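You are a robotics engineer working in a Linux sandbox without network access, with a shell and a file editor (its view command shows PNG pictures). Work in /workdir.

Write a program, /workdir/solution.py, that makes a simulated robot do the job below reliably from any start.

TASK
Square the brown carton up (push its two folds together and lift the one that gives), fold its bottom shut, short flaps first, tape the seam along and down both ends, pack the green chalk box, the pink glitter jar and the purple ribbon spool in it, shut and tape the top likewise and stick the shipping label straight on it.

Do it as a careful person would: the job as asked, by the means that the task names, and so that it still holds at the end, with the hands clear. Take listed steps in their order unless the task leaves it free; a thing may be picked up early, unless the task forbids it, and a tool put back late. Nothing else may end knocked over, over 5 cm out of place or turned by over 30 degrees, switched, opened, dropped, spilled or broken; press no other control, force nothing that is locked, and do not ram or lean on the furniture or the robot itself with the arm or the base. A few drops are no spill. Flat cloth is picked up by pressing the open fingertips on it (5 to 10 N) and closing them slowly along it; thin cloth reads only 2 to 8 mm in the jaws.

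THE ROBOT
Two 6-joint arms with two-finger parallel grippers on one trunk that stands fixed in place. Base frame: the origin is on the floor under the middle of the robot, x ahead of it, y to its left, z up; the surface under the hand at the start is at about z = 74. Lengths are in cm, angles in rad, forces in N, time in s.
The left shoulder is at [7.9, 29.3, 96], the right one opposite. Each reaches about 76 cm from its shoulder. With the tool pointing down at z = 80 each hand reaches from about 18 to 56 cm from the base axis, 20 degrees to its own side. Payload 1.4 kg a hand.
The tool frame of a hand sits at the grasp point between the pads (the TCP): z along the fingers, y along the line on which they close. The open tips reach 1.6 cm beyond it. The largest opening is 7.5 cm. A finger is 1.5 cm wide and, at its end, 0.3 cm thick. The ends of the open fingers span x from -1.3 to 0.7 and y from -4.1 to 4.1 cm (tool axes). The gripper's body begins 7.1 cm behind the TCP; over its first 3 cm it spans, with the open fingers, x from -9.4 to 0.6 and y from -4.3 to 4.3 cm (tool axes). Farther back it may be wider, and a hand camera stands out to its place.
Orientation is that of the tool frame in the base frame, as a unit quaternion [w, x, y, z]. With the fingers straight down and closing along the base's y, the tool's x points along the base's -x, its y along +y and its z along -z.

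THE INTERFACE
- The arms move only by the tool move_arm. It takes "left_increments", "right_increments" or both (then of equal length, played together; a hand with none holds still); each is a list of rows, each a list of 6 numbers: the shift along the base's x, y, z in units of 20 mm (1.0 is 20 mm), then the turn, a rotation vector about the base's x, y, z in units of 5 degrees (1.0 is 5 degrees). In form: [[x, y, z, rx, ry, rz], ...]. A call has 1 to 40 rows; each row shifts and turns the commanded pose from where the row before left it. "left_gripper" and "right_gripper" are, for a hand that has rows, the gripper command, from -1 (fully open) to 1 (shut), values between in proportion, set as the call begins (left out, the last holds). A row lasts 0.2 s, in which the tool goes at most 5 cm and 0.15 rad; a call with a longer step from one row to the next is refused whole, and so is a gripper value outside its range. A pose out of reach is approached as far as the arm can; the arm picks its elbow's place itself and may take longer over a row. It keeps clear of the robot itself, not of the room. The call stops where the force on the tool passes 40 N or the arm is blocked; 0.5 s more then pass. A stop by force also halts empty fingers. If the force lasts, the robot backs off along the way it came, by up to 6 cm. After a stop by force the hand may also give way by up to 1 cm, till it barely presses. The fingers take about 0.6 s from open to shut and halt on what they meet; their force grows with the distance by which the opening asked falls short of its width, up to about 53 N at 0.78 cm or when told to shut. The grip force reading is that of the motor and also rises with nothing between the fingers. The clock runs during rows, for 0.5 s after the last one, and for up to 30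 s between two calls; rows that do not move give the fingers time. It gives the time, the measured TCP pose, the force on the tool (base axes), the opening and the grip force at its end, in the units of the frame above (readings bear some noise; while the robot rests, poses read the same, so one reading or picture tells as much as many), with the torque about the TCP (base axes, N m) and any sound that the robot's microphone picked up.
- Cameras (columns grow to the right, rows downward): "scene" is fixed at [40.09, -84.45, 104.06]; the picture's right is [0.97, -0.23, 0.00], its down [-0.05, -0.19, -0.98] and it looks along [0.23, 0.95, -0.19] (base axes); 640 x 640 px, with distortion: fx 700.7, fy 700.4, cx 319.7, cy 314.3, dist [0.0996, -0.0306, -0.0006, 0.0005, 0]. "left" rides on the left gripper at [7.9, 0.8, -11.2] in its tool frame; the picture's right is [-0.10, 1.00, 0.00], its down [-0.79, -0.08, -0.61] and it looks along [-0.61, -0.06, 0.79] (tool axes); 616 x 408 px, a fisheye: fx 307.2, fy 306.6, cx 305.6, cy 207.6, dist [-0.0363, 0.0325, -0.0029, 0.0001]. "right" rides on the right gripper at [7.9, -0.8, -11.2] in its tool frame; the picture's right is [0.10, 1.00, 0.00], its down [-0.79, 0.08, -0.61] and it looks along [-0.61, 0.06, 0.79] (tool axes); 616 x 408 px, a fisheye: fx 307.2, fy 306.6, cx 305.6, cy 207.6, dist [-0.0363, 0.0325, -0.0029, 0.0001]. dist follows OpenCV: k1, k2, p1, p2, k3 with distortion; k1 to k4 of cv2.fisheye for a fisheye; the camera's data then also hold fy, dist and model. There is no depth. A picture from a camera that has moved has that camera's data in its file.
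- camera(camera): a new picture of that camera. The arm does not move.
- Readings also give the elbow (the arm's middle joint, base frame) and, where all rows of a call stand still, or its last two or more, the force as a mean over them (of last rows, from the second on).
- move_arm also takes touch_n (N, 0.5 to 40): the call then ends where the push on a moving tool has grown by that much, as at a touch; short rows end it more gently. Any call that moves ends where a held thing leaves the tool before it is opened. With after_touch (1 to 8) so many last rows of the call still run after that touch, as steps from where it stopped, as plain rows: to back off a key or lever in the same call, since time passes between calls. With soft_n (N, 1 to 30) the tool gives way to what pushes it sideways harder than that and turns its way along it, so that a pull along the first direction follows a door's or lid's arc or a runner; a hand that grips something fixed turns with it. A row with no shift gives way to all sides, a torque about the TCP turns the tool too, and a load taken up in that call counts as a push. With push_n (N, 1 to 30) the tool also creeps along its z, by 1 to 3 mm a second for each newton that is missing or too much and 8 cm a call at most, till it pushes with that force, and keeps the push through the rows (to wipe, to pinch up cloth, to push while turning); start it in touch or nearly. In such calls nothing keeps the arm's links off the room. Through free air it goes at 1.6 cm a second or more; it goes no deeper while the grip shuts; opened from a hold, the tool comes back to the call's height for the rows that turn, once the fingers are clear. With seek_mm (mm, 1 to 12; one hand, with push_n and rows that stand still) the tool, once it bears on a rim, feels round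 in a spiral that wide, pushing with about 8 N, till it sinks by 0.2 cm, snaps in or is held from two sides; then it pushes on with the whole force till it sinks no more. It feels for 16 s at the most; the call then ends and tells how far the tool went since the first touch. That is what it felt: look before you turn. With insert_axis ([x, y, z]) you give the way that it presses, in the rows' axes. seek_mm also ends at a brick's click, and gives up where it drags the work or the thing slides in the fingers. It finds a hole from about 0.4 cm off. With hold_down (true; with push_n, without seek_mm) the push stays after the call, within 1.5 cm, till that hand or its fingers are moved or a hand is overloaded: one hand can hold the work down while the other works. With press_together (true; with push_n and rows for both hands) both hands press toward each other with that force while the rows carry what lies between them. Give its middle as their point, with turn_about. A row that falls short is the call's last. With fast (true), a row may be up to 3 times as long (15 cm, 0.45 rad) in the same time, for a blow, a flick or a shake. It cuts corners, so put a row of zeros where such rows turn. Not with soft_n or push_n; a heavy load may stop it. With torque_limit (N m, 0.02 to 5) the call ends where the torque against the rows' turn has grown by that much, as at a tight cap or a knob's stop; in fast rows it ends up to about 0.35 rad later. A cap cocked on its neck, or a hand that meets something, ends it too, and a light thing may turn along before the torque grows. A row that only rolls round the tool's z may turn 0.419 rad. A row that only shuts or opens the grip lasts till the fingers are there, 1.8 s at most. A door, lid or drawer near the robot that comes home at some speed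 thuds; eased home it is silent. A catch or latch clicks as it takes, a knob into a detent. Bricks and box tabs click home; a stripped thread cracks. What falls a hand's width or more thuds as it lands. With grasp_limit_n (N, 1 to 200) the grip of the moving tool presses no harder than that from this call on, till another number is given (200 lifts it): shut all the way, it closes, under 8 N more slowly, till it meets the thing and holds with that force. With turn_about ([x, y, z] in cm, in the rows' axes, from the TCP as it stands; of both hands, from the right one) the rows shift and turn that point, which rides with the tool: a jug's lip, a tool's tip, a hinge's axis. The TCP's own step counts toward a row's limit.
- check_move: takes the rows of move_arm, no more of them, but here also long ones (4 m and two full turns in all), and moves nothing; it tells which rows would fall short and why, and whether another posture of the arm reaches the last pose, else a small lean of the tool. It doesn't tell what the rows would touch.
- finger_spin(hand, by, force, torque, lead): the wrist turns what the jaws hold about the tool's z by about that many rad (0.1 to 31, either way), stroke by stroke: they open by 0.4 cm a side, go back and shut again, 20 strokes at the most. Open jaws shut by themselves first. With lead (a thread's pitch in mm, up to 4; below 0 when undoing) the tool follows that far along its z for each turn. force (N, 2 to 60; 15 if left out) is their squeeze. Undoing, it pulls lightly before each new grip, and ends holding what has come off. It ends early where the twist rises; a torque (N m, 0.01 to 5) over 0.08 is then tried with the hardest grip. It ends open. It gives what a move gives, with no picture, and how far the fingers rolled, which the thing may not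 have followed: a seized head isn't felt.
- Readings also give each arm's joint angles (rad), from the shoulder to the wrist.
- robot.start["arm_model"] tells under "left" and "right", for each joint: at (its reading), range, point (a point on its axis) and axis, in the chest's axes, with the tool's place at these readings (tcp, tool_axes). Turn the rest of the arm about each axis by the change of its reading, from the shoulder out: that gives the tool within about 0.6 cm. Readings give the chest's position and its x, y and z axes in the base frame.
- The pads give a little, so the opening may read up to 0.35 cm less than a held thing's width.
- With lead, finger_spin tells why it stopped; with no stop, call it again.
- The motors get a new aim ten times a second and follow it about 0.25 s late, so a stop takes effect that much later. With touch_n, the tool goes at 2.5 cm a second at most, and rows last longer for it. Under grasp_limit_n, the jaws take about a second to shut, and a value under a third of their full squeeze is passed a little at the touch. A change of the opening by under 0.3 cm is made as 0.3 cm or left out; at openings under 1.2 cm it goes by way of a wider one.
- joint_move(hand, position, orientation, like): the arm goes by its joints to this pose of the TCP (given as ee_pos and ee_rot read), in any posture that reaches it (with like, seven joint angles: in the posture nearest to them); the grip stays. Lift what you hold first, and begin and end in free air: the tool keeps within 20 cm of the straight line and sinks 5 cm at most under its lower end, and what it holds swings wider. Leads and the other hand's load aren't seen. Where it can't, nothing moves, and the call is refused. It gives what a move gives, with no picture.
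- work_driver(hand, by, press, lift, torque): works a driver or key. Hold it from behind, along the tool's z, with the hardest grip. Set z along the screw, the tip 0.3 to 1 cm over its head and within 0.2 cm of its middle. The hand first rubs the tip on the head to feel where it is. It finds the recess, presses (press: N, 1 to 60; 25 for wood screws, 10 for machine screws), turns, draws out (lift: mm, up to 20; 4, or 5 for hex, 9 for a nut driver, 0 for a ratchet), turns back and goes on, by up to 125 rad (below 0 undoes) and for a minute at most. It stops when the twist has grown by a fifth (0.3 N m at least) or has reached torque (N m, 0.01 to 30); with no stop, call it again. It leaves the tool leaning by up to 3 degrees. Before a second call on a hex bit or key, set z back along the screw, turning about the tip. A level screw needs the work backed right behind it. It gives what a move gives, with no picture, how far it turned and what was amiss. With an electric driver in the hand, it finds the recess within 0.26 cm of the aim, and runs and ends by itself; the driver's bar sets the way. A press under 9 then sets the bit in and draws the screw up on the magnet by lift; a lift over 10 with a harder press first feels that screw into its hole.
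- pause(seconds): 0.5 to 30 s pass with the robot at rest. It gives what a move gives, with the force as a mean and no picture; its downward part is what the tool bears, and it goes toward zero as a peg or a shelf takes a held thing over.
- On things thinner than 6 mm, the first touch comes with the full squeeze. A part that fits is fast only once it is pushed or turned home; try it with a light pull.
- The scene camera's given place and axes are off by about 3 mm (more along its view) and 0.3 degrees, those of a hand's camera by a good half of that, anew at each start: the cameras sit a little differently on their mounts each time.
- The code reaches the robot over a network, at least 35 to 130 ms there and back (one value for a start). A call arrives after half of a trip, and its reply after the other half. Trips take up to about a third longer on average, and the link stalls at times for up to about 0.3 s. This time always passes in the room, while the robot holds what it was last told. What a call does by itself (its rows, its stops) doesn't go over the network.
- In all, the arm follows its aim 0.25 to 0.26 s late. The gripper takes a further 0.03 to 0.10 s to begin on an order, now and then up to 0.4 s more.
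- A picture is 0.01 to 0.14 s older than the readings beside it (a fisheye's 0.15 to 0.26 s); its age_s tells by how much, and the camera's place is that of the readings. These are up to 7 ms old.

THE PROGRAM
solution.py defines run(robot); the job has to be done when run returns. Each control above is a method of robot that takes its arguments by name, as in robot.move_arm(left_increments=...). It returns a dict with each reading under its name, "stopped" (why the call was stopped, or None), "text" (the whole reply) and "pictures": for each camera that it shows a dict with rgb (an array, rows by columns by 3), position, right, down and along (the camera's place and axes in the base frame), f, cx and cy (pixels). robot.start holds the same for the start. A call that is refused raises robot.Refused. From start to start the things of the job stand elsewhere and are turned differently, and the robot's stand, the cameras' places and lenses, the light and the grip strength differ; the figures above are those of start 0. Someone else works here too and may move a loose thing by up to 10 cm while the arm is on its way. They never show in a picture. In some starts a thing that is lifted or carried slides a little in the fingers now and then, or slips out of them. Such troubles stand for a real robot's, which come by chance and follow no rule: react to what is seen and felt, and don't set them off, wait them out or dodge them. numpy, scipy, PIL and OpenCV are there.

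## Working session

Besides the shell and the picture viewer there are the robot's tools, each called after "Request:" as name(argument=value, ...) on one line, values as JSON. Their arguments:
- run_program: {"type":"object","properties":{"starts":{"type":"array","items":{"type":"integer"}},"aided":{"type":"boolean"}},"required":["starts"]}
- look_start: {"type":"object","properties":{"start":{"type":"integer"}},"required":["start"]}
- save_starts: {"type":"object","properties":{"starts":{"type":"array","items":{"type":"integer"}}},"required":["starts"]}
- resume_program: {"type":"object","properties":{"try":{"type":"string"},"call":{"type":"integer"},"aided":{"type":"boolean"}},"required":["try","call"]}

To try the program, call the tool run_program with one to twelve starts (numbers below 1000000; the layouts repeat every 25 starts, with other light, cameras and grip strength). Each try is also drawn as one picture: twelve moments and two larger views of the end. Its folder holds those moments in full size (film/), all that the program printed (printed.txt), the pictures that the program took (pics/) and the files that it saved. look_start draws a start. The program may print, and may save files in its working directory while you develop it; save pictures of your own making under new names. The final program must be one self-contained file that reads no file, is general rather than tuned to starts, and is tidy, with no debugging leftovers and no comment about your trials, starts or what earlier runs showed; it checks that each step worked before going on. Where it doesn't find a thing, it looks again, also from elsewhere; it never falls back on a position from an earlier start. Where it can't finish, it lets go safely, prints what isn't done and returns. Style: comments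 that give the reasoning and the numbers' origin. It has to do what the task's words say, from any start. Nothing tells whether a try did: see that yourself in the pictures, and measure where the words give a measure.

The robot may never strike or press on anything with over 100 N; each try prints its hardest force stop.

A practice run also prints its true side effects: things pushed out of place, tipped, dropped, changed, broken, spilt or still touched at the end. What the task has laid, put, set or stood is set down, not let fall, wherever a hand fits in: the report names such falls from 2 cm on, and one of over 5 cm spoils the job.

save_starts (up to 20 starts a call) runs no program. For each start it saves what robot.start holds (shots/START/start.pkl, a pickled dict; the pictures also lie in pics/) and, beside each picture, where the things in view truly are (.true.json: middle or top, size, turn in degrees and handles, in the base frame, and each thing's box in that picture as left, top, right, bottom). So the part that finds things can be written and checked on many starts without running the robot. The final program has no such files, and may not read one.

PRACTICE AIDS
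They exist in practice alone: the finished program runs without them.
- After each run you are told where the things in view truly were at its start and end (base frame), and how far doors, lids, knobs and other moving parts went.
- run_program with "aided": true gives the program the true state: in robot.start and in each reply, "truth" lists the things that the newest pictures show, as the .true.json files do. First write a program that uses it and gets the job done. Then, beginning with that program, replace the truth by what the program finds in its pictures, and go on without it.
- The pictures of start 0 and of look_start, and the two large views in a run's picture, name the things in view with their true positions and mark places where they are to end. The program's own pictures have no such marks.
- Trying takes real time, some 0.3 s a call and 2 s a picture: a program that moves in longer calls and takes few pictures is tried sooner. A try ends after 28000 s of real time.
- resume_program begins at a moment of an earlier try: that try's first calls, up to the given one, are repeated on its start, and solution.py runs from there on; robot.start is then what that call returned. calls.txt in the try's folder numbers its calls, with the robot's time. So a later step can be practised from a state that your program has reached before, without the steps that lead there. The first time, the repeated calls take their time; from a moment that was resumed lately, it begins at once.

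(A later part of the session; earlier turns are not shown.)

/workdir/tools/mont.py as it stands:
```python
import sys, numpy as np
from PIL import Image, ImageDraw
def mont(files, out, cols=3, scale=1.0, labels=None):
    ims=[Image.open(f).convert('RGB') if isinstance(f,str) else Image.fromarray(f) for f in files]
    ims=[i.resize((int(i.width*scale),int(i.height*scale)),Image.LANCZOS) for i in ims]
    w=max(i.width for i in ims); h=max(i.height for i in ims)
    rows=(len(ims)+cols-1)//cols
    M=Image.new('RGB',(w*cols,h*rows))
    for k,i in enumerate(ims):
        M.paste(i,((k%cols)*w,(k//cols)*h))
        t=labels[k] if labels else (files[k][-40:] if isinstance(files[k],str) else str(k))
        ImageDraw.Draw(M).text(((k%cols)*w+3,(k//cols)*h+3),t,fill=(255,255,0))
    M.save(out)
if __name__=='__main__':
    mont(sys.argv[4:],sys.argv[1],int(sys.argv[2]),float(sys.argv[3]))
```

```bash
cd /workdir && cat src/90_main.py src/dev.py
```

```text
# ---------------------------------------------------------------- the job
# Each step looks at what is there and does what is still missing, so it can be taken again.

class Job:
    def __init__(self, rig):
        self.rig, self.carton = rig, None

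    def look_round(self):
        survey(self.rig)

    def make_room(self):
        rig = self.rig
        self.works, working = zip(*(choose_work(rig, sealed) for sealed in (False, True)))
        self.packing, packing = choose_packing(rig, self.works)
        self.swept = np.vstack([*working, packing])
        self.squaring, squaring = choose_squaring(rig, self.works[0], self.swept)
        everything = np.vstack([self.swept, squaring, dots(rig.room["flat carton"])])
        # The nearest things first: they may bar the way to the others.
        for name in sorted(ITEMS, key=lambda name: np.hypot(*(rig.things[name].p[:2] - (6, 30)))):
            clear_item(rig, name, everything, self.packing, 2)
        # The gun is turned on the table for the working grip; at once if it is in the way anyhow.
        grip = carry_grip(rig, rig.things["gun"])
        self.stage, _ = choose("lay the gun", gun_places(rig, self.swept, (grip, WORK_GRIP)))
        if to_block(squaring, *rig.room["gun"]) < 1.5:
            both = [option for option in gun_places(rig, everything, (grip, WORK_GRIP)) if option[0] > 0.85]
            grips = [other for other in CARRY_GRIPS if other is grip or min(rig.margin("right", place @ other) for place in (rig.things["gun"], self.stage)) > 0.15]
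            aside, _ = choose("lay the gun aside", both or [option for grip in grips for option in gun_places(rig, everything, [grip])])
            self.stage = aside if both else self.stage
            move_gun(rig, aside)

    def square(self):
        rig = self.rig
        if "flat carton" in rig.room:
            for _ in range(8):
                now = measure_flat(rig)
                if alike(now, self.squaring, 0.8, 3) or alike(now, self.squaring, 2.2, 7) and judge(rig, *squaring_needs(now))[0] > 0.4:
                    break
                drag_flat(rig, self.squaring)
            else:
                raise Trouble("the flat carton does not slide into place")
            self.carton = square_up(rig)
        see_carton(rig, self.carton)

    def stand(self):
        if self.carton.lying:
            stand_up(self.rig, self.carton, self.works[0])
            see_carton(self.rig, self.carton)
        if self.carton.lying:
            raise Trouble("the carton still lies")

    def bring(self, place, cm, degrees):
        """Carries the open carton to place; each try may leave it a little more off."""
        for slack in (1, 1, 1.3, 1.6, 2):
            if alike(self.carton.place, place, slack * cm, slack * degrees):
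                return
            carry_carton(self.rig, self.carton, place)
            see_carton(self.rig, self.carton)
        raise Trouble("the carton does not come to stand where it should")

    def fold(self):
        rig, carton = self.rig, self.carton
        for _ in range(7):
            if carton.flaps[2:].max() < 20:
                self.bring(self.works[carton.sealed], 1.8, 4)
            if carton.flaps[:2].min() < 60:
                fold_short(rig, carton)
            elif carton.flaps[2:].min() < 25:
                crease_long(rig, carton, -1 if carton.flaps[3] < 25 else 1)
            else:
                return
            see_carton(rig, carton)
        raise Trouble("the flaps do not stay folded")

    def tape(self):
        rig, carton = self.rig, self.carton
        park(rig, "left")
        move_gun(rig, self.stage)
        take_gun(rig, lambda gun: WORK_GRIP)
        tape_seam(rig, carton)
        lay_gun(rig, self.stage)
        views = see_carton(rig, carton)
        dump_views(f'tape{int(carton.sealed)}.pkl', views, carton=carton)  # DEV
        if carton.flaps[2:].min() < 70:
            raise Trouble("the tape does not hold the flaps")
        check_tape(views, carton)
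        carton.flaps[:], carton.taped = 90, True

    def turn_over(self):
        rig, carton = self.rig, self.carton
        for _ in range(5):
            if carton.sealed and not carton.lying:
                return
            # After its first quarter turn its middle lies 3 cm beyond the work place, to end there.
            quarter_turn(rig, carton, self.works[0] @ Pose(-3 * Y * (not carton.lying)))
            see_carton(rig, carton)
        raise Trouble("the carton does not turn over")

    def pack(self):
        rig, carton = self.rig, self.carton
        for name in ITEMS:
            # A thing that has slipped from the fingers over the carton's opening is in it, too.
            if name in rig.room and (np.abs(carton.place.inv()(rig.things[name].p))[:2] > HALF[:2] - 2).any():
                self.bring(self.packing, 2.5, 8)
                if handiest(rig, "left", name, rig.things[name], MOVING_LEANS)[0] < 0.6:  # the carton bars the way to it
                    self.bring(self.works[1], 2.5, 8)
                    clear_item(rig, name, self.swept, self.packing, 2)
                    self.bring(self.packing, 2.5, 8)
                clear_item(rig, name, dots(rig.room["carton"]), carton.place, 3)
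                pack_item(rig, name, carton)
                see_carton(rig, carton)
            rig.room.pop(name, None)

    def label(self):
        rig, carton = self.rig, self.carton
        if not carton.labelled:
            if not rig.arms["left"].holds:
                take_label(rig)
            lay_label(rig, carton)
        press_label(rig, carton)

    def tidy(self):
        rig = self.rig
        park(rig, "left")
        if "gun" in rig.homes:
            home = dots(block_at("gun", rig.homes["gun"]))
            if any(to_block(home, *block) < 0 for name, block in rig.room.items() if "carton" in name):
                raise Trouble("the carton is in the gun's place")
            move_gun(rig, rig.homes["gun"])
        park(rig, "right")

    def let_go(self):
        """After trouble: frees the hands, puts back what they carry and takes them out of the way."""
        rig = self.rig
        back_off(rig)
        for side, arm in rig.arms.items():
            name = arm.holds and arm.holds[0]
            if name == "gun" and abs(rig.gap(side) - HANDLE) < 0.4:
                lay_gun(rig, rig.things[name])
            elif name in ITEMS and holding(rig, side, name):
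                set_down(rig, side, rig.things[name])
            elif name and name != "label":
                # It has slipped out, and is looked for from under the hand on.
                fallen = rig.where(side) @ arm.holds[1].inv()
                put(rig, name, flat(*numbers_of(fallen)))
                arm.empty()
        for side in SIDES:
            park(rig, side)


STEPS = [("find the things", Job.look_round), ("make room", Job.make_room), ("square the carton", Job.square),
         ("stand it up", Job.stand), ("fold its bottom", Job.fold), ("tape its bottom", Job.tape),
         ("turn it over", Job.turn_over), ("pack it", Job.pack), ("fold its top", Job.fold), ("tape its top", Job.tape),
         ("stick the label on", Job.label), ("put the gun back", Job.tidy)]


def take_step(job, what, step):
    """Tries a step up to four times, letting go and looking at the carton anew after each failure."""
    troubles = Trouble, job.rig.robot.Refused
    for attempt in range(4):
        try:
            if attempt and job.carton:
                see_carton(job.rig, job.carton)
            step(job)
            step_note(job, what)  # DEV
            return True
        except troubles as trouble:
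            print(f"Could not {what}: {trouble}")
            trouble_note(trouble)  # DEV
        for _ in range(3):
            with suppress(*troubles):
                job.let_go()
                break
    return False


def work(job, steps):
    """Takes the steps till one fails; the last, which tidies up, in any case."""
    *steps, last = steps
    while steps and take_step(job, *steps[0]):
        del steps[0]
    if not take_step(job, *last):
        steps.append(last)
    print("Not done: " + ", ".join(what for what, _ in steps) if steps else "The carton is packed, taped and labelled.")


def run(robot):
    work(Job(Rig(robot)), STEPS)


# ======================= development hooks (not in the final program)
import pickle, base64, time, traceback, resource
_T = [time.process_time()]
np.set_printoptions(precision=1, suppress=True, linewidth=200)
_log = open('log.txt', 'w')
def note(*a): print(*[round(float(x), 2) if isinstance(x, (float, np.floating)) else x for x in a], file=_log, flush=True)
f1 = lambda v: ' '.join('%.1f' % x for x in v)
f0 = lambda v: '(' + ' '.join('%d' % round(x) for x in v) + ')'
class Counted:
    def __init__(s, robot, n=0): s.r = robot; s.n = n; s.start = robot.start; s.Refused = robot.Refused; s.truth = {}; s.ever = {}; s.see(robot.start)
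    def see(s, r):
        if r.get('truth'):
            s.truth = {t['name'].replace('brown carton ', ''): t for t in r['truth']}; s.ever.update(s.truth)
    def __getattr__(s, k):
        f = getattr(s.r, k)
        def g(**kw):
            dt = time.process_time() - _T[0]
            if dt > 12: note('  CPU', s.n, dt, 'MB', resource.getrusage(0).ru_maxrss // 1000)
            r = f(**kw); s.n += 1; s.see(r); _T[0] = time.process_time(); return r
        return g
_send = Rig.send
def _send2(self, told, gaps=None, **o):
    try: _send(self, told, gaps, **o)
    except Halted as e: note('  STOP', self.robot.n, str(e)[:140]); raise
    finally:
        for s in told:
            e = (inverse(s, self.arms[s].told)[0] - self.arms[s].read)[:4]
            if np.abs(e).max() > 0.125: note('  ERR', self.robot.n, s, np.round(e, 3).tolist(), [f.name for f in traceback.extract_stack() if f.name not in ('play','_play2','_send2','send','go')][-1])
        snd = [str(v) for k, v in self.reply.items() if 'sound' in k or 'hear' in k]
        if snd and set(snd[0].split(', ')) - {'rip', 'snap'}: note('  SOUND', self.robot.n, snd)
Rig.send = _send2
_play = Rig.play
def _play2(self, paths, *a, **o):
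    for s, P in paths.items():
        q, m = min((self.arms[s].joints(p) for p in P), key=lambda x: x[1])
        if m < 0.01: note('  !! margin', self.robot.n, s, m, q)
    return _play(self, paths, *a, **o)
Rig.play = _play2
def st(rig, tag='', *sides):
    for s in sides or SIDES:
        w = rig.where(s)
        note(f'#{rig.robot.n} {tag} {s[0]} tip', f1(w(TIP)), 'lag', f1(rig.lag(s)), f0(np.degrees(log(w.R @ rig.aim(s).R.T))), 'F', f0(rig.reply[s + '_wrist_force']), 'g', rig.gap(s))
def flapstr(T):
    g = lambda n: '%d' % round(T[n]['now']) if n in T else '-'
    wall = next((T[n]['now'] if n != 'back wall' else 180 - T[n]['now'] for n in ('left wall', 'right wall', 'back wall') if n in T), None)
    return f'wall {wall} B ' + ','.join(g(f'{n} bottom flap') for n in ('left', 'right', 'front', 'back')) + ' T ' + ','.join(g(f'{n} top flap') for n in ('left', 'right', 'front', 'back'))
def angles_(rig): note('     ', flapstr(rig.robot.truth))
def checkpoint(name, job):
    rig = job.rig; robot, reply = rig.robot, rig.reply; rig.robot = None; rig.reply = {k: v for k, v in reply.items() if k != 'pictures'}
    pickle.dump((robot.n, _plain((job, OFFSET.copy(), robot.ever))), open(f'ckpt_{name}.pkl', 'wb')); rig.robot, rig.reply = robot, reply
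    note('CKPT', name, robot.n, reply['clock'])
def _plain(o):
    if type(o).__module__ not in ('builtins', 'numpy') and hasattr(o, '__dict__'): return ('__obj__', type(o).__name__, _plain(o.__dict__))
    if isinstance(o, dict): return {k: _plain(v) for k, v in o.items()}
    if isinstance(o, (list, tuple)): return type(o)(_plain(v) for v in o)
    return o
def _rich(o):
    if isinstance(o, tuple) and len(o) == 3 and isinstance(o[0], str) and o[0] == '__obj__':
        x = object.__new__(globals()[o[1]]); x.__dict__.update(_rich(o[2])); return x
    if isinstance(o, dict): return {k: _rich(v) for k, v in o.items()}
    if isinstance(o, (list, tuple)): return type(o)(_rich(v) for v in o)
    return o
def upgrade(job):
    if not hasattr(job.rig,'homes'): job.rig.homes={'gun':job.gun_home}
    for a in job.rig.arms.values(): a.sure=getattr(a,'sure',True)
    put(job.rig,'feeder',job.rig.things['feeder'])
    if job.carton: job.carton.labelled=getattr(job.carton,'labelled',False)
def restore(robot):
    n, o = pickle.loads(base64.b64decode(CKPT)); job, OFFSET[:], ever = _rich(o)
    upgrade(job); job.rig.sounds = ''; job.rig.robot = Counted(robot, n); job.rig.robot.ever = {**ever, **job.rig.robot.ever}
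    return job
def true_flat(T):
    if 'back wall' not in T: return None
    t = T['back wall']; u = unit(vec(*t['centre'][:2], 0) - vec(*t['pivot'][:2], 0))
    return flat(*(vec(*t['pivot']) + 17 * u)[:2], heading(u))
def showflat(rig, tag=''):
    t = true_flat(rig.robot.ever)
    if t: note(f'  #{rig.robot.n} flat', numbers_of(rig.things['flat carton']), 'err', numbers_of((t + OFFSET).inv() @ rig.things['flat carton']), tag)
def dump_views(path, views, **more):
    pickle.dump(([{**{k: _plain(x) for k, x in v.__dict__.items() if k not in ('arm','tints','light','chroma')}, 'side': v.arm and v.arm.side} for v in views], _plain(more)), open(path, 'wb'))
def load_views(path, arms=None):
    L, more = pickle.load(open(path, 'rb')); out = []
    for d in L:
        v = object.__new__(View); v.__dict__.update(_rich(d)); v.arm = v.side and (arms[v.side] if arms else Arm(v.side)); v.tints = {}; g = v.grey; v.balance(g); out.append(v)
    return out, _rich(more)
PIV={'front bottom flap':(0,-7.15,-5.1),'back bottom flap':(0,7.15,-5.1),'front top flap':(0,-7.15,5.1),'back top flap':(0,7.15,5.1),
     'right bottom flap':(-10.17,0,-4.7),'left bottom flap':(10.17,0,-4.7),'right top flap':(-10.17,0,4.7),'left top flap':(10.17,0,4.7)}
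OFFSET=vec(0,0,0)
def true_box(rig):
    T=rig.robot.truth; k=[n for n in PIV if n in T]; A=[PIV[n] for n in k]; B=[T[n]['pivot'] for n in k]
    for n,p in (('brown carton',(0,-7.15,0)),('back wall',(0,7.15,0)),('right wall',(-10.17,0,0)),('left wall',(10.17,0,0))):
        if n in T: A.append(p); B.append(T[n]['centre'])
    A,B=np.array(A,float),np.array(B,float)
    if len(A)<3 or np.linalg.svd(A-A.mean(0))[1][1]<1: return Pose()
    wall = next((T[n]['now'] if n != 'back wall' else 180 - T[n]['now'] for n in ('left wall', 'right wall', 'back wall') if n in T), 90)
    A=np.column_stack([A[:,0]+A[:,1]*cosd(wall)*-1,A[:,1]*sind(wall),A[:,2]])
    R=Rotation.align_vectors(B-B.mean(0),A-A.mean(0))[0].as_matrix()
    return Pose(B.mean(0)-R@A.mean(0)+OFFSET,R)
def showbox(rig,tag=''):
    if not rig.robot.truth: return
    b=true_box(rig); note(f'  #{rig.robot.n} {tag} box',f1(b.p),'yaw %.0f'%heading(b.R[:,0]),'z',f0(b.R[:,2]*10),flapstr(rig.robot.truth))
def showpivots(rig,pose):
    if not rig.robot.truth: return
    b=true_box(rig); T={'left':vec(-1.3,-2.3,1.6),'right':vec(0.7,-2.3,1.6)}
    note(f'  #{rig.robot.n} z %.1f'%pose.p[2],'box',f1(pose.inv()(b.p)),'yaw %.0f'%wrap(heading(b.R[:,0])-heading(pose.R[:,0]),180),'tilt %.0f'%heading((pose.R.T@b.R[:,2])[[2,1]]),
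         *[f'{s[0]} in box {f1(b.inv()(rig.where(s)(T[s])))} lag {f1(pose.R.T@rig.lag(s,T[s]))}' for s in SIDES])
def compare(rig,carton,quality,views):
    b=true_box(rig); m=carton.middle()
    note(f'  #{rig.robot.n} SEE',f1(numbers_of(carton.place)),'LS'[not carton.lying],'sh %.0f'%carton.shear,f0(carton.flaps),'q %.2f'%quality,
         *(('| err',f1(m.inv()(b.p)),'%.0f'%wrap(heading(b.R[:,0])-heading(m.R[:,0]),180),flapstr(rig.robot.truth)) if rig.robot.truth else ()))
    dump_views(f'see_{rig.robot.n}.pkl',views,carton=carton,truth=rig.robot.truth)
NAMES={'chalk box':'green chalk box','glitter jar':'pink glitter jar','ribbon spool':'purple ribbon spool'}
def showitem(rig,name,side='left'):
    t=rig.robot.truth.get(NAMES[name])
    if t: note('   ',name,'in box',f1(true_box(rig).inv()(vec(*t['centre'])+OFFSET)+5.2*Z),'tilt',t.get('tilt'),'in hand',f1(rig.where(side).inv()(vec(*t['centre'])+OFFSET)))
def showerr(rig,name,now):
    t=rig.robot.truth.get({**NAMES,'gun':'blue tape gun'}[name])
    if t and now is not None:
        c=now((-14.15,5.05,0)) if name=='gun' else now.p
        note('      err',f1((rig.where('right' if name=='gun' else 'left').R.T@((c-vec(*t['centre'])-OFFSET)*(1,1,0)))[:2]),'yaw %.1f'%wrap(heading(now.R[:,0])-t['yaw'],180) if name in SHAPES else '')
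def showgun(rig,grip):
    t=rig.robot.truth.get('blue tape gun')
    if t: g=rig.where('right')@grip.inv(); note('    gun centre off',f1(g.inv()(vec(*t['centre'])+OFFSET)-(-14.15,5.05,2.9)),'yaw',t['yaw'],'tilt',t['tilt'])
def showlabel(rig,L):
    t=rig.robot.truth.get('shipping label')
    if t: note(f'  #{rig.robot.n}','label',f1(L.inv()(vec(*t['centre'])+OFFSET)),'yaw',wrap(t['yaw']+90-heading(L.R[:,0]),180),t['tilt'],t['foot_top_z'])
def trouble_note(e):
    note('TROUBLE', str(e)[:150], [f'{f.name}:{f.line[:40]}' for f in traceback.extract_tb(e.__traceback__)[2:] if f.name not in ('play','_play2','_send2','send','go')])
def step_note(job, what):
    k = [w for w, _ in STEPS].index(what)
    if k == 0 and true_flat(job.rig.robot.ever):
        OFFSET[:] = job.rig.things['flat carton'].p - true_flat(job.rig.robot.ever).p; note('offset', OFFSET)
    checkpoint(str(k + 1), job); note('=====', k + 1, STEPS[k + 1][0] if k < 11 else 'END')
def steps(job, first, last): work(job, STEPS[first:last])
def run(robot):
    try: experiment(robot)
    except Exception as e: note('CRASH', repr(e)[:150]); trouble_note(e)
```

```bash
cd /workdir && cat src/00_head.py src/10_arm.py
```

```text
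"""Square, tape, pack, seal and label a shipping carton with two soft arms."""
from contextlib import suppress
from copy import copy
from itertools import islice, product

import cv2
import numpy as np
from scipy.ndimage import gaussian_filter, map_coordinates, maximum_filter, uniform_filter
from scipy.optimize import least_squares, minimize
from scipy.spatial.distance import cdist
from scipy.spatial.transform import Rotation

TABLE = 74.0  # height of the work top, cm
SIDES = {"left": 1, "right": -1}  # the sign of y on each arm's side
OTHER = {"left": "right", "right": "left"}


class Trouble(Exception):
    """A step did not work."""


class Halted(Trouble):
    """The robot ended a move early: it met something, or lost what it held."""


# ---------------------------------------------------------------- geometry

def vec(*values):
    return np.array(values, float)


X, Y, Z = np.eye(3)
NO_PUSH = np.zeros(3)
DOWN = np.diag([-1.0, 1.0, -1.0])  # fingers down, closing along the base's y


def unit(v):
    v = np.asarray(v, float)
    return v / np.linalg.norm(v)


def exp(v):
    """Rotation matrix of a rotation vector (rad)."""
    return cv2.Rodrigues(np.asarray(v, float).copy())[0]


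def log(R):
    return Rotation.from_matrix(R).as_rotvec()


def rot(axis, degrees):
    return exp(unit(axis) * np.radians(degrees))


def sind(degrees):
    return np.sin(np.radians(degrees))


def cosd(degrees):
    return np.cos(np.radians(degrees))


def heading(v):
    return np.degrees(np.arctan2(v[1], v[0]))


def wrap(degrees, period=360.0):
    return (degrees + period / 2) % period - period / 2


def axes(z, x=None, y=None):
    """Tool orientation with the fingers along z, and x (or y) as near as can be to the one given."""
    z = unit(z)
    if x is not None:
        x = unit(x - z * (x @ z))
        return np.column_stack([x, np.cross(z, x), z])
    y = unit(y - z * (y @ z))
    return np.column_stack([np.cross(y, z), y, z])


class Pose:
    """A frame: origin p and axes R (columns). a @ b chains frames; a(points) maps points."""

    def __init__(self, p=(0, 0, 0), R=np.eye(3)):
        self.p, self.R = np.array(p, float), np.array(R, float)

    def __matmul__(self, other):
        return Pose(self(other.p), self.R @ other.R)

    def __call__(self, points):
        return np.asarray(points, float) @ self.R.T + self.p

    def __add__(self, shift):
        return Pose(self.p + shift, self.R)

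    def inv(self):
        return Pose(-self.R.T @ self.p, self.R.T)

    def turned(self, R, about):
        return Pose(about + R @ (self.p - about), R @ self.R)

    def toward(self, other, t):
        return Pose(self.p + t * (other.p - self.p), exp(t * log(other.R @ self.R.T)) @ self.R)


TIP = vec(-0.1, 0, 1.6)  # middle of the shut fingertips in the tool frame


def tip_at(point, R, tip=TIP):
    """The tool pose that has its fingertips (or another point of it) at point."""
    return Pose(point - R @ tip, R)


def aslant(bearing, lean):
    """Tool axes with the fingers down and the camera's side toward bearing; the hand leans that
    way by lean degrees."""
    out = rot(Z, bearing) @ X
    return axes(-out * sind(lean) - Z * cosd(lean), x=out)


def flat(x, y, yaw, z=TABLE):
    return Pose((x, y, z), rot(Z, yaw))


def numbers_of(pose):
    """x, y and heading of a level frame."""
    return vec(*pose.p[:2], heading(pose.R[:, 0]))


def alike(a, b, cm, degrees):
    return np.linalg.norm(a.p - b.p) < cm and np.degrees(np.linalg.norm(log(a.R @ b.R.T))) < degrees


# ---------------------------------------------------------------- the arms
# Link lengths and joint ranges are those of robot.start["arm_model"], reduced to
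# the six joints that move: turret, shoulder, elbow, wrist pitch, wrist swing, roll.

UPPER, FORE, FORE_BEND = 26.4, np.hypot(24.5, 6.0), np.arctan2(6.0, 24.5)
WRIST, HAND, HAND_SIDE = 7.4, 16.63, 4.4
LOW = vec(-2.583, -1.536, 0.035, -1.536, 0.035, -2.059)
HIGH = vec(3.019, 2.059, 3.054, 1.536, 3.107, 2.059)
AHEAD = np.array([[0, 0, 1.0], [0, 1, 0], [-1, 0, 0]])  # the tool with a straight wrist
# The servos act as springs (N m/rad: force reading against lag) with dry friction
# (N m: lag at rest times stiffness). Both are fed forward.
STIFFNESS = vec(80, 80, 80, 10, 10, 10)
FRICTION = vec(0.33, 1.05, 0.8, 0.105, 0.095, 0.07)
# Beyond the encoders the links bend (rad per N m) and have a little play (rad).
BENDING = np.radians([0.1, 0.11, 0.06, 0.45, 0.45, 0.45])
PLAY = np.radians([0.16, 0.04, 0.04, 0.03, 0.07, 0.0])
CAMERA = vec(7.9, 0, -11.2)  # about where a hand's camera sits in the tool frame


def inverse(side, pose):
    """Joint angles for a tool pose, and how far (rad) they are from any limit (< 0: no reach)."""
    g, R = SIDES[side], pose.R
    w = pose.p - HAND * R[:, 2] - HAND_SIDE * R[:, 0] - (6, 30 * g, 96)
    turret = np.arctan2(w[1], w[0])
    c, s = np.cos(turret), np.sin(turret)
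    M = np.array([[c, s, 0], [-s, c, 0], [0, 0, 1]]) @ R @ AHEAD.T
    swing, roll = np.arcsin(np.clip(M[1, 0], -1, 1)), np.arctan2(-M[1, 2], M[1, 1])
    pitch = (np.arctan2(-M[2, 0], M[0, 0]) + np.pi / 2) % (2 * np.pi) - np.pi / 2
    r, h = np.hypot(w[0], w[1]) - 2 - WRIST * np.cos(pitch), w[2] + WRIST * np.sin(pitch)
    span = np.hypot(r, h)
    bend = np.arccos(np.clip((span ** 2 - UPPER ** 2 - FORE ** 2) / (2 * UPPER * FORE), -1, 1))
    shoulder = np.arctan2(r, h) - np.arctan2(FORE * np.sin(bend), UPPER + FORE * np.cos(bend))
    elbow = bend + FORE_BEND
    q = vec(-g * turret, shoulder, elbow, pitch + np.pi / 2 - shoulder - elbow,
            np.pi / 2 + g * swing, -g * roll)
    return q, min((q - LOW).min(), (HIGH - q).min(), (UPPER + FORE - span) / 10)


def chain(side, q):
    """The tool pose, and a point on each joint's axis and its direction."""
    g = SIDES[side]
    out, across = vec(np.cos(q[0]), -g * np.sin(q[0]), 0), vec(g * np.sin(q[0]), np.cos(q[0]), 0)
    base = vec(6, 30 * g, 96)
    shoulder = base + 2 * out
    elbow = shoulder + UPPER * (np.sin(q[1]) * out + np.cos(q[1]) * Z)
    lean = q[1] + q[2] - FORE_BEND
    wrist = elbow + FORE * (np.sin(lean) * out + np.cos(lean) * Z)
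    lean = q[1] + q[2] + q[3]
    ahead = np.sin(lean) * out + np.cos(lean) * Z
    up = np.cross(ahead, across)
    hub = wrist + WRIST * ahead
    z = np.sin(q[4]) * ahead - g * np.cos(q[4]) * across
    y0 = np.cross(up, z)
    x, y = -np.cos(q[5]) * up - g * np.sin(q[5]) * y0, np.cos(q[5]) * y0 - g * np.sin(q[5]) * up
    pose = Pose(hub + HAND * z + HAND_SIDE * x, np.column_stack([x, y, z]))
    return (pose, np.array([base, shoulder, elbow, wrist, hub, hub]),
            np.array([-g * Z, across, across, across, g * up, -g * z]))


def forward(side, q):
    return chain(side, q)[0]


def torques(side, q, force, point):
    """Joint torques (N m) of a force (N, base axes) at a point of the tool (tool frame)."""
    pose, points, directions = chain(side, q)
    return (np.cross(pose(point) - points, force) * directions).sum(1) / 100


def own_weight(side, q):
    """Joint torques of the arm's own weight; rough masses, as they only scale BENDING."""
    pose, points, directions = chain(side, q)
    places = [points[1:3].mean(0), points[2:4].mean(0), points[3:5].mean(0), points[4],
              points[4] + 7 * pose.R[:, 2]]
    total = np.zeros(6)
    for carried_by, mass, place in zip((2, 3, 4, 4, 6), (1.4, 1.0, 0.45, 0.35, 0.75), places):
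        moment = (np.cross(place - points, -9.81 * mass * Z) * directions).sum(1) / 100
        total[:carried_by] += moment[:carried_by]
    return total


class Arm:
    """One arm: what it is told, where it is meant to be, and how its readings err."""

    def __init__(self, side):
        self.side = side
        self.error = np.zeros(15)  # joint zeros (rad), hand mount (cm, rad), arm's foot (cm)
        self.told, self.sure = None, True  # the robot's commanded pose, and whether it is known for certain
        self.aim = None  # where the tool is truly meant to be
        self.read = None  # joint readings at the last reply
        self.way = np.zeros(6)  # way in which each joint last went, -1 to 1
        self.trim = np.zeros(6)  # what settling has added to the joint commands
        self.weight, self.weight_at = 0.0, np.zeros(3)  # N, and its place in the tool frame
        self.holds = None  # the name of what the hand carries, and the grip on it
        self.held = np.zeros((0, 4))  # balls (tool frame) round that
        self.push, self.push_at = np.zeros(3), TIP  # force that the tool is to exert

    def empty(self):
        self.holds, self.held, self.weight, self.push_at = None, np.zeros((0, 4)), 0.0, TIP

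    def load(self, q, push):
        return (torques(self.side, q, -self.weight * Z, self.weight_at)
                - torques(self.side, q, push, self.push_at))

    def flex(self, q, push):
        return BENDING * (own_weight(self.side, q) + self.load(q, push)) - PLAY * self.way

    def true_pose(self, q, flex, error=None):
        e = self.error if error is None else error
        return forward(self.side, q + e[:6] + flex) @ Pose(e[6:9], exp(e[9:12])) + e[12:]

    def where(self):
        return self.true_pose(self.read, self.flex(self.read, self.push))

    def joints(self, pose, push=None):
        """The readings at which the tool is truly at pose, and their margin to the limits."""
        e = self.error
        q, margin = inverse(self.side, (pose + -e[12:]) @ Pose(e[6:9], exp(e[9:12])).inv())
        reach = margin if q[2] < FORE_BEND + 0.6 else 1.0
        q = q - e[:6] - self.flex(q, self.push if push is None else push)
        return q, min(reach, (q - LOW).min(), (HIGH - q).min())

    def command(self, q, push):
        """Joint commands that hold the readings q against friction and load."""
        return q + self.trim + (FRICTION * self.way - self.load(q, push)) / STIFFNESS


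class Rig:
    """Moves both arms in true coordinates."""

    def __init__(self, robot):
        self.robot = robot
        self.arms = {side: Arm(side) for side in SIDES}
        self.things = {}  # name -> where each thing was last seen or put
        self.homes = {}  # name -> where a tool was first taken from
        self.room = {}  # name -> the block that it takes up
        self.greys = {}  # camera -> the table's colour in its last picture
        self.scene_error = Pose()  # where the fixed camera is, from where it is said to be
        self.sounds = ""  # all that the microphone has picked up
        self.take(robot.start)
        for side, arm in self.arms.items():
            arm.told, arm.aim = self.reading(side), arm.where()

    def reading(self, side):
        w, x, y, z = self.reply[side + "_ee_rot"]
        return Pose(self.reply[side + "_ee_pos"], Rotation.from_quat([x, y, z, w]).as_matrix())

    def take(self, reply):
        self.reply = reply
        self.sounds += " ".join(str(text) for name, text in reply.items() if "hear" in name)
        for side, arm in self.arms.items():
            arm.read = inverse(side, self.reading(side))[0]

    def where(self, side):
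        return self.arms[side].where()

    def aim(self, side):
        return self.arms[side].aim

    def gap(self, side):
        return self.reply[side + "_finger_gap"]

    def margin(self, side, pose):
        return self.arms[side].joints(pose)[1]

    def play(self, paths, gaps=None, pushes=None, rest=0, **options):
        """Runs paths (side -> a pose for each row). gaps: jaw openings, cm. pushes: forces that
        the tools are to exert by the last row."""
        count = max(len(path) for path in paths.values())
        told = {}
        for side, path in paths.items():
            arm = self.arms[side]
            first, last = arm.push, np.asarray((pushes or {}).get(side, arm.push), float)
            before, told[side] = arm.joints(arm.aim)[0], []
            for k in range(count + rest):
                push = first + (last - first) * min(1, (k + 1) / count)
                q, margin = arm.joints(path[min(k, len(path) - 1)], push)
                arm.sure &= margin > 0
                arm.way = np.clip(arm.way + (q - before) / 0.002, -1, 1)
                before = q
                told[side].append(forward(side, np.clip(arm.command(q, push), LOW + 0.015, HIGH - 0.015)))
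            arm.aim, arm.push = path[-1], last
        self.send(told, gaps, **options)

    def send(self, told, gaps=None, **options):
        rows = {side: [] for side in told}
        for poses in zip(*told.values()):
            steps = {}
            for side, pose in zip(told, poses):
                arm = self.arms[side]
                steps[side] = np.r_[pose.p - arm.told.p, log(pose.R @ arm.told.R.T)]
                arm.told = pose
            # A row may go 5 cm and 0.15 rad at most; longer ones are split.
            parts = max(int(max(np.linalg.norm(s[:3]) / 4.9, np.linalg.norm(s[3:]) / 0.148)) + 1
                        for s in steps.values())
            for side, step in steps.items():
                rows[side] += [(np.r_[step[:3] / 2, np.degrees(step[3:]) / 5] / parts).tolist()] * parts
        for first in range(0, len(rows[side]), 40):
            call = dict(options)
            for side in told:
                call[side + "_increments"] = rows[side][first:first + 40]
                if gaps and gaps.get(side) is not None:
                    call[side + "_gripper"] = float(np.clip(1 - 2 * gaps[side] / 7.5, -1, 1))
            self.take(self.robot.move_arm(**call))
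            why = self.reply["stopped"] or " ".join(
                str(text) for name, text in self.reply.items() if "out of reach" in name)
            if why:
                # The robot has moved its commanded pose back to the tool; after a stop, in both arms.
                for side in SIDES if self.reply["stopped"] else told:
                    arm = self.arms[side]
                    arm.told, arm.trim, arm.way = self.reading(side), np.zeros(6), np.zeros(6)
                    arm.aim, arm.sure = arm.where(), False
                raise Halted(why)

    def line(self, side, *poses, speed=2.0, spin=0.1, start=None):
        """Straight path through poses, at speed cm and spin rad a row."""
        path, a = [], start or self.aim(side)
        for b in poses:
            n = int(np.ceil(max(np.linalg.norm(b.p - a.p) / speed, np.linalg.norm(log(b.R @ a.R.T)) / spin, 1)))
            path += [a.toward(b, k / n) for k in range(1, n + 1)]
            a = b
        return path

    def swing(self, side, pose, speed=3.5, spin=0.13, start=None):
        """Path on which the joints turn evenly: it never leaves their ranges."""
        a, b = inverse(side, start or self.aim(side))[0], inverse(side, pose)[0]
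        fine = [forward(side, a + (b - a) * t) for t in np.linspace(0, 1, 9)]
        n = 8 * max(max(np.linalg.norm(v.p - u.p) / speed, np.linalg.norm(log(v.R @ u.R.T)) / spin)
                    for u, v in zip(fine, fine[1:]))
        n = max(1, int(np.ceil(n)))
        return [forward(side, a + (b - a) * k / n) for k in range(1, n)] + [pose]

    def go(self, side, *poses, speed=2.0, spin=0.1, gap=None, push=None, **options):
        self.play({side: self.line(side, *poses, speed=speed, spin=spin)}, {side: gap},
                         None if push is None else {side: push}, **options)

    def shift(self, side, by, **options):
        self.go(side, self.aim(side) + np.asarray(by, float), **options)

    def grip(self, side, gap, **options):
        """A row that does not move the arm at all lasts till the jaws are there."""
        self.send({side: [self.arms[side].told] * 3}, {side: gap}, **options)

    def lag(self, side, point=TIP):
        """How far a point of the tool is from where it is meant to be."""
        return self.where(side)(point) - self.aim(side)(point)

    def catch_up(self, side):
        """After a stop or at the end of its reach the robot changes its commanded pose and does not say
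        to what. In free air that shows as a lag beyond what friction explains, and the record is made good."""
        arm = self.arms[side]
        meant, got = forward(side, arm.joints(arm.aim)[0]), self.reading(side)
        if not (alike(meant, got, 1.5, 5) if arm.sure else alike(meant, got, 0.5, 2.5)):
            note("  catch up", self.robot.n, side, arm.sure, got.p - meant.p, np.degrees(log(got.R @ meant.R.T)))  # DEV
            arm.told = Pose(arm.told.p + got.p - meant.p, got.R @ meant.R.T @ arm.told.R)
            self.play({side: [arm.aim] * 3})
        arm.sure = True

    def settle(self, *sides, within=0.12, point=TIP, tries=3):
        """In free air: trims the joint commands till the tools are where they are meant to be."""
        for _ in range(tries):
            told = {}
            for side in sides:
                if np.linalg.norm(self.lag(side, point)) > within:
                    arm = self.arms[side]
                    q = arm.joints(arm.aim)[0]
                    miss = q - arm.read
                    way = np.where(np.abs(miss) > 0.0015, np.sign(miss), arm.way)
                    # A joint that must go on is told to go farther; one that must turn back
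                    # has its friction fed the other way, and keeps half of what it overshot.
                    arm.trim += np.where(np.abs(miss) > 0.0015, np.where(way * arm.way > 0, 1.0, 0.3), 0) * miss
                    arm.way = way
                    told[side] = [forward(side, np.clip(arm.command(q, arm.push), LOW + 0.015, HIGH - 0.015))] * 2
            if not told:
                break
            self.send(told)

    def look(self, name):
        """A picture, with a hand camera's place made good by the arm's calibration."""
        picture = self.robot.camera(camera=name)["pictures"][name]
        view = View(picture, self.arms.get(name), self.reading(name) if name in SIDES else None)
        if name not in SIDES:
            view.pose = view.pose @ self.scene_error
        for side, arm in self.arms.items():
            hand = placed(self.where(side), hand_balls(self.gap(side)))
            links, count = arm_balls(side, arm.read, np.zeros((0, 4))), len(FINGER_BALLS)
            view.hide([hand[:count], hand[count:2 * count], hand[2 * count:2 * count + 9]])
            view.hide([np.array([(6, 30 * SIDES[side], z, 5.5) for z in (90, 98)])])  # its turret
            if arm.holds and arm.holds[0] != "label":
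                view.hide([placed(self.where(side), arm.held)])
            if side != name:
                view.hide([hand[2 * count:], links[:4], links[3:10], links[9:]])
        view.balance(self.greys.get(name))
        self.greys[name] = view.grey
        return view
```

```bash
cd /workdir && cat src/15_room.py && cat tools/dry.py tools/dryrun.py | head -150
```

```text
# ---------------------------------------------------------------- keeping clear
# Arms are clouds of balls (x, y, z, radius), measured on pictures of one hand taken by the
# other; everything else is a block: a pose and half sizes.

PALM_BALLS = np.array([(x, y, -7.4, 1.9) for x in (-0.8, -4.3, -7.8) for y in (-2.9, 0, 2.9)]
                      + [(-4.4, 0, z, 3.1) for z in (-10.5, -13.5, -16.5)]
                      + [(-7.5, 0, -10, 2.0), (1, 0, -12.5, 1), (3.5, 0, -12.5, 1), (6, 0, -12.5, 1), (8.7, 0, -12.2, 2.0)])
FINGER_BALLS = np.array([(0.2, 0.1, 1.1, 0.5), (-0.8, 0.1, 1.1, 0.5), (-0.1, 0.3, -0.3, 0.85), (-1.5, 0.3, -0.3, 0.85),
                         (-0.4, 0.7, -2.2, 1.2), (-2.6, 0.7, -2.2, 1.2), (-0.6, 1.2, -5, 1.5), (-3, 1.2, -4.7, 1.5),
                         (-5.6, 1.2, -5.3, 1.5), (-8.1, 1.2, -6, 1.5)])
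# The slab that carries both arms, with the margin that the robot keeps from it, their turrets and the table.
FIXED = {"stand": (Pose((2, 0, 86.5)), vec(12.7, 42, 3.5)), "table": (Pose((60, 0, TABLE - 20)), vec(40, 99, 20)),
         **{side + " turret": (Pose((7, 30 * g, 95)), vec(7, 7, 7)) for side, g in SIDES.items()}}


def hand_balls(gap):
    finger = FINGER_BALLS + (0, gap / 2, 0, 0)
    return np.vstack([finger, finger * (1, -1, 1, 1), PALM_BALLS])


def placed(pose, balls):
    return np.column_stack([pose(balls[:, :3]), balls[:, 3]])


def arm_balls(side, q, hand):
    """The hand's balls (tool frame), placed, then 4 of the wrist, 6 of the forearm and 4 of the upper
    arm. These are fitted to where check_move says that the arms would meet."""
    pose, (_, shoulder, elbow, wrist, hub, _), directions = chain(side, q)
    motor, end = hub + 6 * SIDES[side] * directions[4], wrist + 2 * unit(np.cross(wrist - elbow, directions[2]))
    links = np.vstack([motor, np.linspace(hub, wrist, 3), np.linspace(end, elbow, 7)[1:], np.linspace(elbow, shoulder, 6)[1:-1]])
    return np.vstack([placed(pose, hand), np.column_stack([links, [3.7, 3.8, 4.4, 5.2] + [3.8] * 10])])


def to_block(balls, pose, half):
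    beyond = np.abs((balls[:, :3] - pose.p) @ pose.R) - half
    return (np.linalg.norm(np.maximum(beyond, 0), axis=1) + np.minimum(beyond.max(1), 0) - balls[:, 3]).min()


def to_balls(a, b):
    return (cdist(a[:, :3], b[:, :3]) - a[:, 3:] - b[:, 3]).min()


def from_trunk(balls):
    return min(to_block(balls, *block) for name, block in FIXED.items() if name != "table")


def clearances(rig, side, gap=None, ignore=()):
    """A function of the joint angles: the distances from that arm to the other and to each block."""
    def balls(side, gap):
        return np.vstack([hand_balls(max(rig.gap(side), gap or 0)), rig.arms[side].held])

    other = OTHER[side]
    hand, there = balls(side, gap), arm_balls(other, inverse(other, rig.aim(other))[0], balls(other, 0))
    blocks = [block for name, block in {**FIXED, **rig.room}.items() if name not in ignore]
    if "other arm" in ignore:
        there = there[-1:]

    def distances(q):
        here = arm_balls(side, q, hand)
        # The wrist stays well ahead of the turret's axis and of the robot: else the posture flips.
        wrist = here[len(hand) + 1:len(hand) + 4, :2] - (6, 30 * SIDES[side])
        ahead = min((wrist @ (np.cos(q[0]), -SIDES[side] * np.sin(q[0]))).min() - 9, wrist[0, 0])
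        arms = min(to_balls(here, there), to_balls(here[:len(hand)], here[-4:])) - 1
        return np.array([ahead, arms] + [to_block(here[:-4], *block) for block in blocks])

    return distances


def route(distances, first, last, raised, berth):
    """Joint angles to pass on a free way: straight, else over the top by way of the raised
    postures (one list for each end), else where two random trees meet."""
    # An end that is nearer to something than berth sets its own bound.
    least = np.minimum(berth, np.minimum(distances(first), distances(last)) - 0.2)

    def free(a, b):
        parts = np.linspace(0, 1, int(np.abs(b - a).max() / 0.05) + 2)[1:]
        return all((distances(a + (b - a) * t) >= least).all() for t in np.r_[parts[::-4], parts])

    trees = [[[end]] + [[end, q] for q in ups if free(end, q)] for end, ups in zip((first, last), raised)]
    ways = sorted((a + b[::-1] for a in trees[0] for b in trees[1]), key=lambda way: np.abs(np.diff(way, axis=0)).sum())
    for way in ways:
        if all(free(a, b) for a, b in zip(way, way[1:])):
            return way[1:]
    random = np.random.default_rng(0)
    for k in range(2000):
        mine, others = trees[k % 2], trees[1 - k % 2]
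        branch = mine[random.integers(len(mine))]
        q = branch[-1] + random.normal(0, (0.15, 0.2, 0.2, 0.25, 0.25, 0.25)) + 0.15 * (others[0][0] - branch[-1])
        q = np.clip(q, LOW + 0.12, HIGH - 0.12)
        if q[2] < FORE_BEND + 0.3 or not free(branch[-1], q):
            continue
        mine.append(branch + [q])
        near = min(others, key=lambda b: np.abs(b[-1] - q).max())
        if free(q, near[-1]):
            way = (mine[-1] + near[::-1])[::1 if k % 2 == 0 else -1]
            kept, i = [], 0
            while i < len(way) - 1:
                i = next(j for j in range(len(way) - 1, i, -1) if j == i + 1 or free(way[i], way[j]))
                kept.append(way[i])
            return kept
    raise Trouble("found no free way for an arm")


def eased(rig, side, pose):
    """pose, leaning toward the shoulder as far as the wrist needs: high up it cannot point down."""
    across = np.cross(pose.p - (6, 30 * SIDES[side], 0), Z)
    leans = (pose.turned(rot(across, angle), pose.p) for angle in range(0, 60, 2))
    return next((lean for lean in leans if rig.margin(side, lean) > 0.08), pose)


def ease(rig, side, poses, gap=7.5, ignore=()):
    """How comfortably an arm takes all these poses: the least of its distance from things (cm)
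    and its joints' margin (tenths of a rad)."""
    least = 10 * min(rig.margin(side, pose) for pose in poses)
    if least > 0:
        distances = clearances(rig, side, gap, ignore)
        least = min(least, *(distances(inverse(side, pose)[0]).min() for pose in poses))
    return least


def rise(rig, side, by, **options):
    rig.go(side, *[eased(rig, side, rig.aim(side) + h * Z) for h in np.linspace(0, by, int(by / 3) + 2)[1:]], **options)


def travel(rig, side, pose, gap=None, rest=0, speed=3.2):
    """Takes one hand to pose through free air."""
    def raised(pose):
        q = inverse(side, pose)[0]
        ups = [inverse(side, pose + rise * Z) for rise in (4, 8, 14, 20)]
        return [up for up, margin in ups if margin > 0.1] + [q - (0, tilt, 0, 0, 0, 0) for tilt in (0.25, 0.5)]

    here = rig.aim(side)
    rig.arms[side].trim = np.zeros(6)  # it held for the last posture only
    # 2 cm covers the lag of the soft arms. If the robot finds that too near to itself, a wider way is taken.
    for berth in (2.0, 4.0, 6.0):
        path = [here]
        for q in route(clearances(rig, side, gap), inverse(side, here)[0], inverse(side, pose)[0], (raised(here), raised(pose)), berth):
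            path += rig.swing(side, forward(side, q), speed=speed, start=path[-1])
        try:
            rig.play({side: path[1:]}, {side: gap}, rest=rest)
            return rig.catch_up(side)
        except Halted as why:
            if "would meet" not in str(why):
                raise
            reached = np.argmin([np.abs(inverse(side, step)[0] - rig.arms[side].read).max() for step in path])
            rig.play({side: path[:max(1, reached)][::-1]})
    raise Trouble("an arm would meet the robot")


def back_off(rig):
    """Ends all pushing and takes the hands out of touch; what they carry stays held."""
    def try_step(side, pose):
        with suppress(Halted):
            if rig.margin(side, pose) > 0.03:
                rig.go(side, pose, speed=1)

    for arm in rig.arms.values():
        arm.aim, arm.push, arm.trim = arm.where(), NO_PUSH, np.zeros(6)
    with suppress(Halted):
        rig.play({side: [rig.aim(side)] * 2 for side in SIDES})
    for side, arm in rig.arms.items():
        if not arm.holds and clearances(rig, side)(arm.read)[2:].min() < 1.5:
            with suppress(Halted):
                rig.grip(side, rig.gap(side) + 3, grasp_limit_n=200)
            try_step(side, arm.aim + -3 * arm.aim.R[:, 2])
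    for _, side in product(range(7), SIDES):
        if clearances(rig, side)(rig.arms[side].read)[1:].min() < 1.5:
            # Straight up, unless another way leads farther off the robot itself.
            from_robot = clearances(rig, side, ignore=("table", *rig.room))
            steps = [(eased(rig, side, rig.aim(side) + 3 * unit(way)), unit(way)[2]) for way in product((-1, 0, 1), (-1, 0, 1), (0, 1)) if any(way)]
            try_step(side, max(steps, key=lambda step: min(3, from_robot(inverse(side, step[0])[0])[1:].min()) + step[1])[0])
exec(open('/workdir/tools/dev.py').read())
class Fake:
    n=0; truth={}; ever={}
    def pause(s,**k): return {}
def _dry_send(self,told,gaps=None,**o):
    for s in told:
        a=self.arms[s]; a.read=a.joints(a.aim)[0]
        if gaps and gaps.get(s) is not None: self.reply[s+'_finger_gap']=max(gaps[s],GRIPGAP.get(s,0))
    self.robot.n+=1; ROWS[0]+=len(told[s])
GRIPGAP={}; ROWS=[0]
Rig.send=_dry_send
def _dry_play(self,paths,gaps=None,*a,**o):
    out=''
    for s,P in paths.items():
        m=min(self.arms[s].joints(p)[1] for p in P); d=clearances(self,s,(gaps or {}).get(s))
        D=np.min([d(inverse(s,p)[0]) for p in P[::2]+P[-1:]],0); names=['ahead','arm']+list({**FIXED,**self.room})
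        bad=[f'{n}={v:.1f}' for n,v in zip(names,D) if v<DRY_MIN[0] and n not in DRY_IGNORE]
        if m<DRY_MIN[1] or bad: out+=f' {s[0]} m={m:.2f} '+' '.join(bad)
        F=np.asarray((o.get('pushes') or (a and a[0]) or {}).get(s,self.arms[s].push),float); q=inverse(s,P[-1])[0]; e=(self.arms[s].load(q,F)/STIFFNESS)[:4]
        if np.abs(e).max()>0.105: out+=f' {s[0]} e={np.round(e,2).tolist()}'
    if out:
        import inspect; f=[x for x in inspect.stack()[1:7] if x.function not in('go','shift','grip','travel','_dry_play','rise')][0]
        print(f'  dry#{self.robot.n} {f.function}:{f.lineno}',out)
    return _play(self,paths,gaps,*a,**o)
DRY_MIN=[0.5,0.03]; DRY_IGNORE={'table'}
Rig.play=_dry_play
def _folder(run): return sorted(glob.glob(f'/workdir/runs/{run}*'),key=len)[0]
def dry_job(ck):
    run,name=ck.split(':'); n,o=pickle.load(open(_folder(run)+f'/ckpt_{name}.pkl','rb')); job,OFFSET[:],ever=_rich(o)
    upgrade(job); job.rig.robot=Fake(); job.rig.sounds=''; job.rig.robot.ever=ever; return job
def old_rig(ck):
    run,name=ck.split(':'); n,o=pickle.load(open(_folder(run)+f'/ckpt_{name}.pkl','rb')); rig,S=_rich(o)
    rig.robot=Fake(); rig.things={}; rig.scene_error=Pose()
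    for a in rig.arms.values(): a.holds=None
    return rig
def st(*a,**k): pass
note0=note
def note(*a):
    if not (a and (isinstance(a[0],dict) or str(a[0]).startswith("#"))): note0(*a)
true_box=lambda rig: Pose()
showerr=showpivots=showbox=checkpoint=dump_views=showgun=showitem=showlabel=showflat=angles_=compare=st
def surveyed(k,run='066'):
    rig=old_rig(f'{run}_start{k}:raw'); V,M=load_views(f'/workdir/runs/{run}_start{k}/survey.pkl',rig.arms); f=f'/tmp/cal2_{run}_{k}.pkl'
    if os.path.exists(f):
        errs,poses,c,rig.scene_error=_rich(pickle.load(open(f,'rb')))
        for a,e in zip(rig.arms.values(),errs): a.error=e
        for v,p in zip(V,poses): v.pose=p
        put(rig,'flat carton',c)
    else:
        assert calibrated(rig,M['carton'],V); pickle.dump(_plain(([a.error for a in rig.arms.values()],[v.pose for v in V],rig.things['flat carton'],rig.scene_error)),open(f,'wb'))
    return rig,V,M['truth']
TRUE={**NAMES,'gun':'blue tape gun','feeder':'shipping label'}
def true_pose(T,n):
    if n=='flat carton': return true_flat(T)
    t=T.get(TRUE.get(n))
    if t is None: return None
    p=flat(*t['centre'][:2],t['yaw']+90*(n=='feeder'))
    return p@Pose((14.15,-5.05,0)) if n=='gun' else p
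def topdown(rig,swept=None,marks=(),S=5,zmax=90):
    im=np.full((80*S,150*S,3),255,np.uint8); px=lambda p:(int((60-p[1])*S),int((90-p[0])*S))
    if swept is not None:
        for b in sorted(swept,key=lambda b:-(b[2]-b[3])):
            h=b[2]-b[3]-TABLE
            if h<zmax-TABLE: c=int(np.clip(120+h*9,120,245)); cv2.circle(im,px(b),max(1,int(b[3]*S)),(255,c,c),-1)
    for n,(p,h) in {**rig.room,'table':(rig.things['table'],vec(*TABLE_HALF,0))}.items():
        cv2.polylines(im,[cv2.convexHull(np.array([px(q) for q in p(cuboid(-h,h))],np.int32))],True,(0,0,0),1); cv2.putText(im,n[:5],px(p.p),0,0.4,(0,0,160))
    for p,c in marks: cv2.circle(im,px(p),2,c,-1)
    for g in (1,-1): cv2.circle(im,px((6,30*g)),7*S,(0,0,0))
    for x in range(20,90,10): cv2.putText(im,str(x),px((x,60)),0,0.35,(0,120,0))
    for y in range(-80,60,10): cv2.putText(im,str(y),px((11,y)),0,0.35,(0,120,0))
    return im
def truth_of(k):
    import json; T={}
    for f in glob.glob(f'/workdir/shots/{k}/pics/*.true.json'):
        d=json.load(open(f)); T.update({t['name'].replace('brown carton ',''):t for t in (d if isinstance(d,list) else next(v for v in d.values() if isinstance(v,list)))})
    return T
Rig.catch_up=lambda s,side: None
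exec(open('/workdir/tools/dry.py').read())
import time,traceback
def close_in(rig, side, name, choose, gap, hover=6.0):
    before=rig.things[name]; grip=choose(before)
    travel(rig, side, eased(rig, side, before @ grip + hover * Z), gap=gap, rest=2)
    rig.go(side,eased(rig,side,before@grip+2.5*Z),eased(rig,side,before@grip))
    if name=='gun': print('   gun grip',f1(grip.p),'%.0f'%np.degrees(np.arcsin(grip.R[0,2])),'eased by %.0f'%np.degrees(np.linalg.norm(log(rig.aim(side).R@(before@grip).R.T))))
    GRIPGAP[side]=ITEMS[name][1] if name in ITEMS else 2.2 if name=='gun' else 0
    return grip
measure_grip=lambda rig: WORK_GRIP
def check_tape(*a): pass
def label_at(*a): return Pose()
def find(rig,name,side): return rig.things[name]
def measure_flat(rig): return rig.things['flat carton']
def confirm_flat(*a): pass
confirm=confirm_flat
def see_carton(rig,carton,sides=SIDES):
    rig.room['carton']=carton.block()
    for s in sides:
        V=vantages(rig,s,carton.middle().p,(37,45),(35,55),['carton'])
        if not V: print('   no vantage',s); continue
        travel(rig,s,min(V,key=lambda o:np.abs(o[0]-rig.arms[s].read).sum())[2])
    return []
Rig.look=lambda self,name: None
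_lag=Rig.lag
_send0=Rig.send
def _s(self,*a,**k):
    _send0(self,*a,**k); self.sounds+='rip'+'snap'*('lay' not in [f.name for f in traceback.extract_stack()])
Rig.send=_s
DRY_IGNORE|={'gun','flat carton','carton',*ITEMS}
last=int(os.environ.get('LAST',3))
for k in sys.argv[1:]:
    t=time.time(); print('==',k); ROWS[0]=0; GRIPGAP.clear()
    if ':' in k: job=dry_job(k); rig=job.rig; first=int(k.split(':')[1])
    else: rig=_rich(pickle.load(open(f'/tmp/stock_{k}.pkl','rb'))); rig.robot=Fake(); rig.sounds=''; job=Job(rig); job.gun_home=rig.things['gun']; upgrade(job); first=1
    try:
        for i in range(first,last):
            if last>3: print('--',STEPS[i][0],ROWS[0])
            STEPS[i][1](job)
    except Trouble as e: print('TROUBLE',e,[f.name for f in traceback.extract_tb(e.__traceback__)])
    print('time %.0f'%(time.time()-t),'rows',ROWS[0])
```

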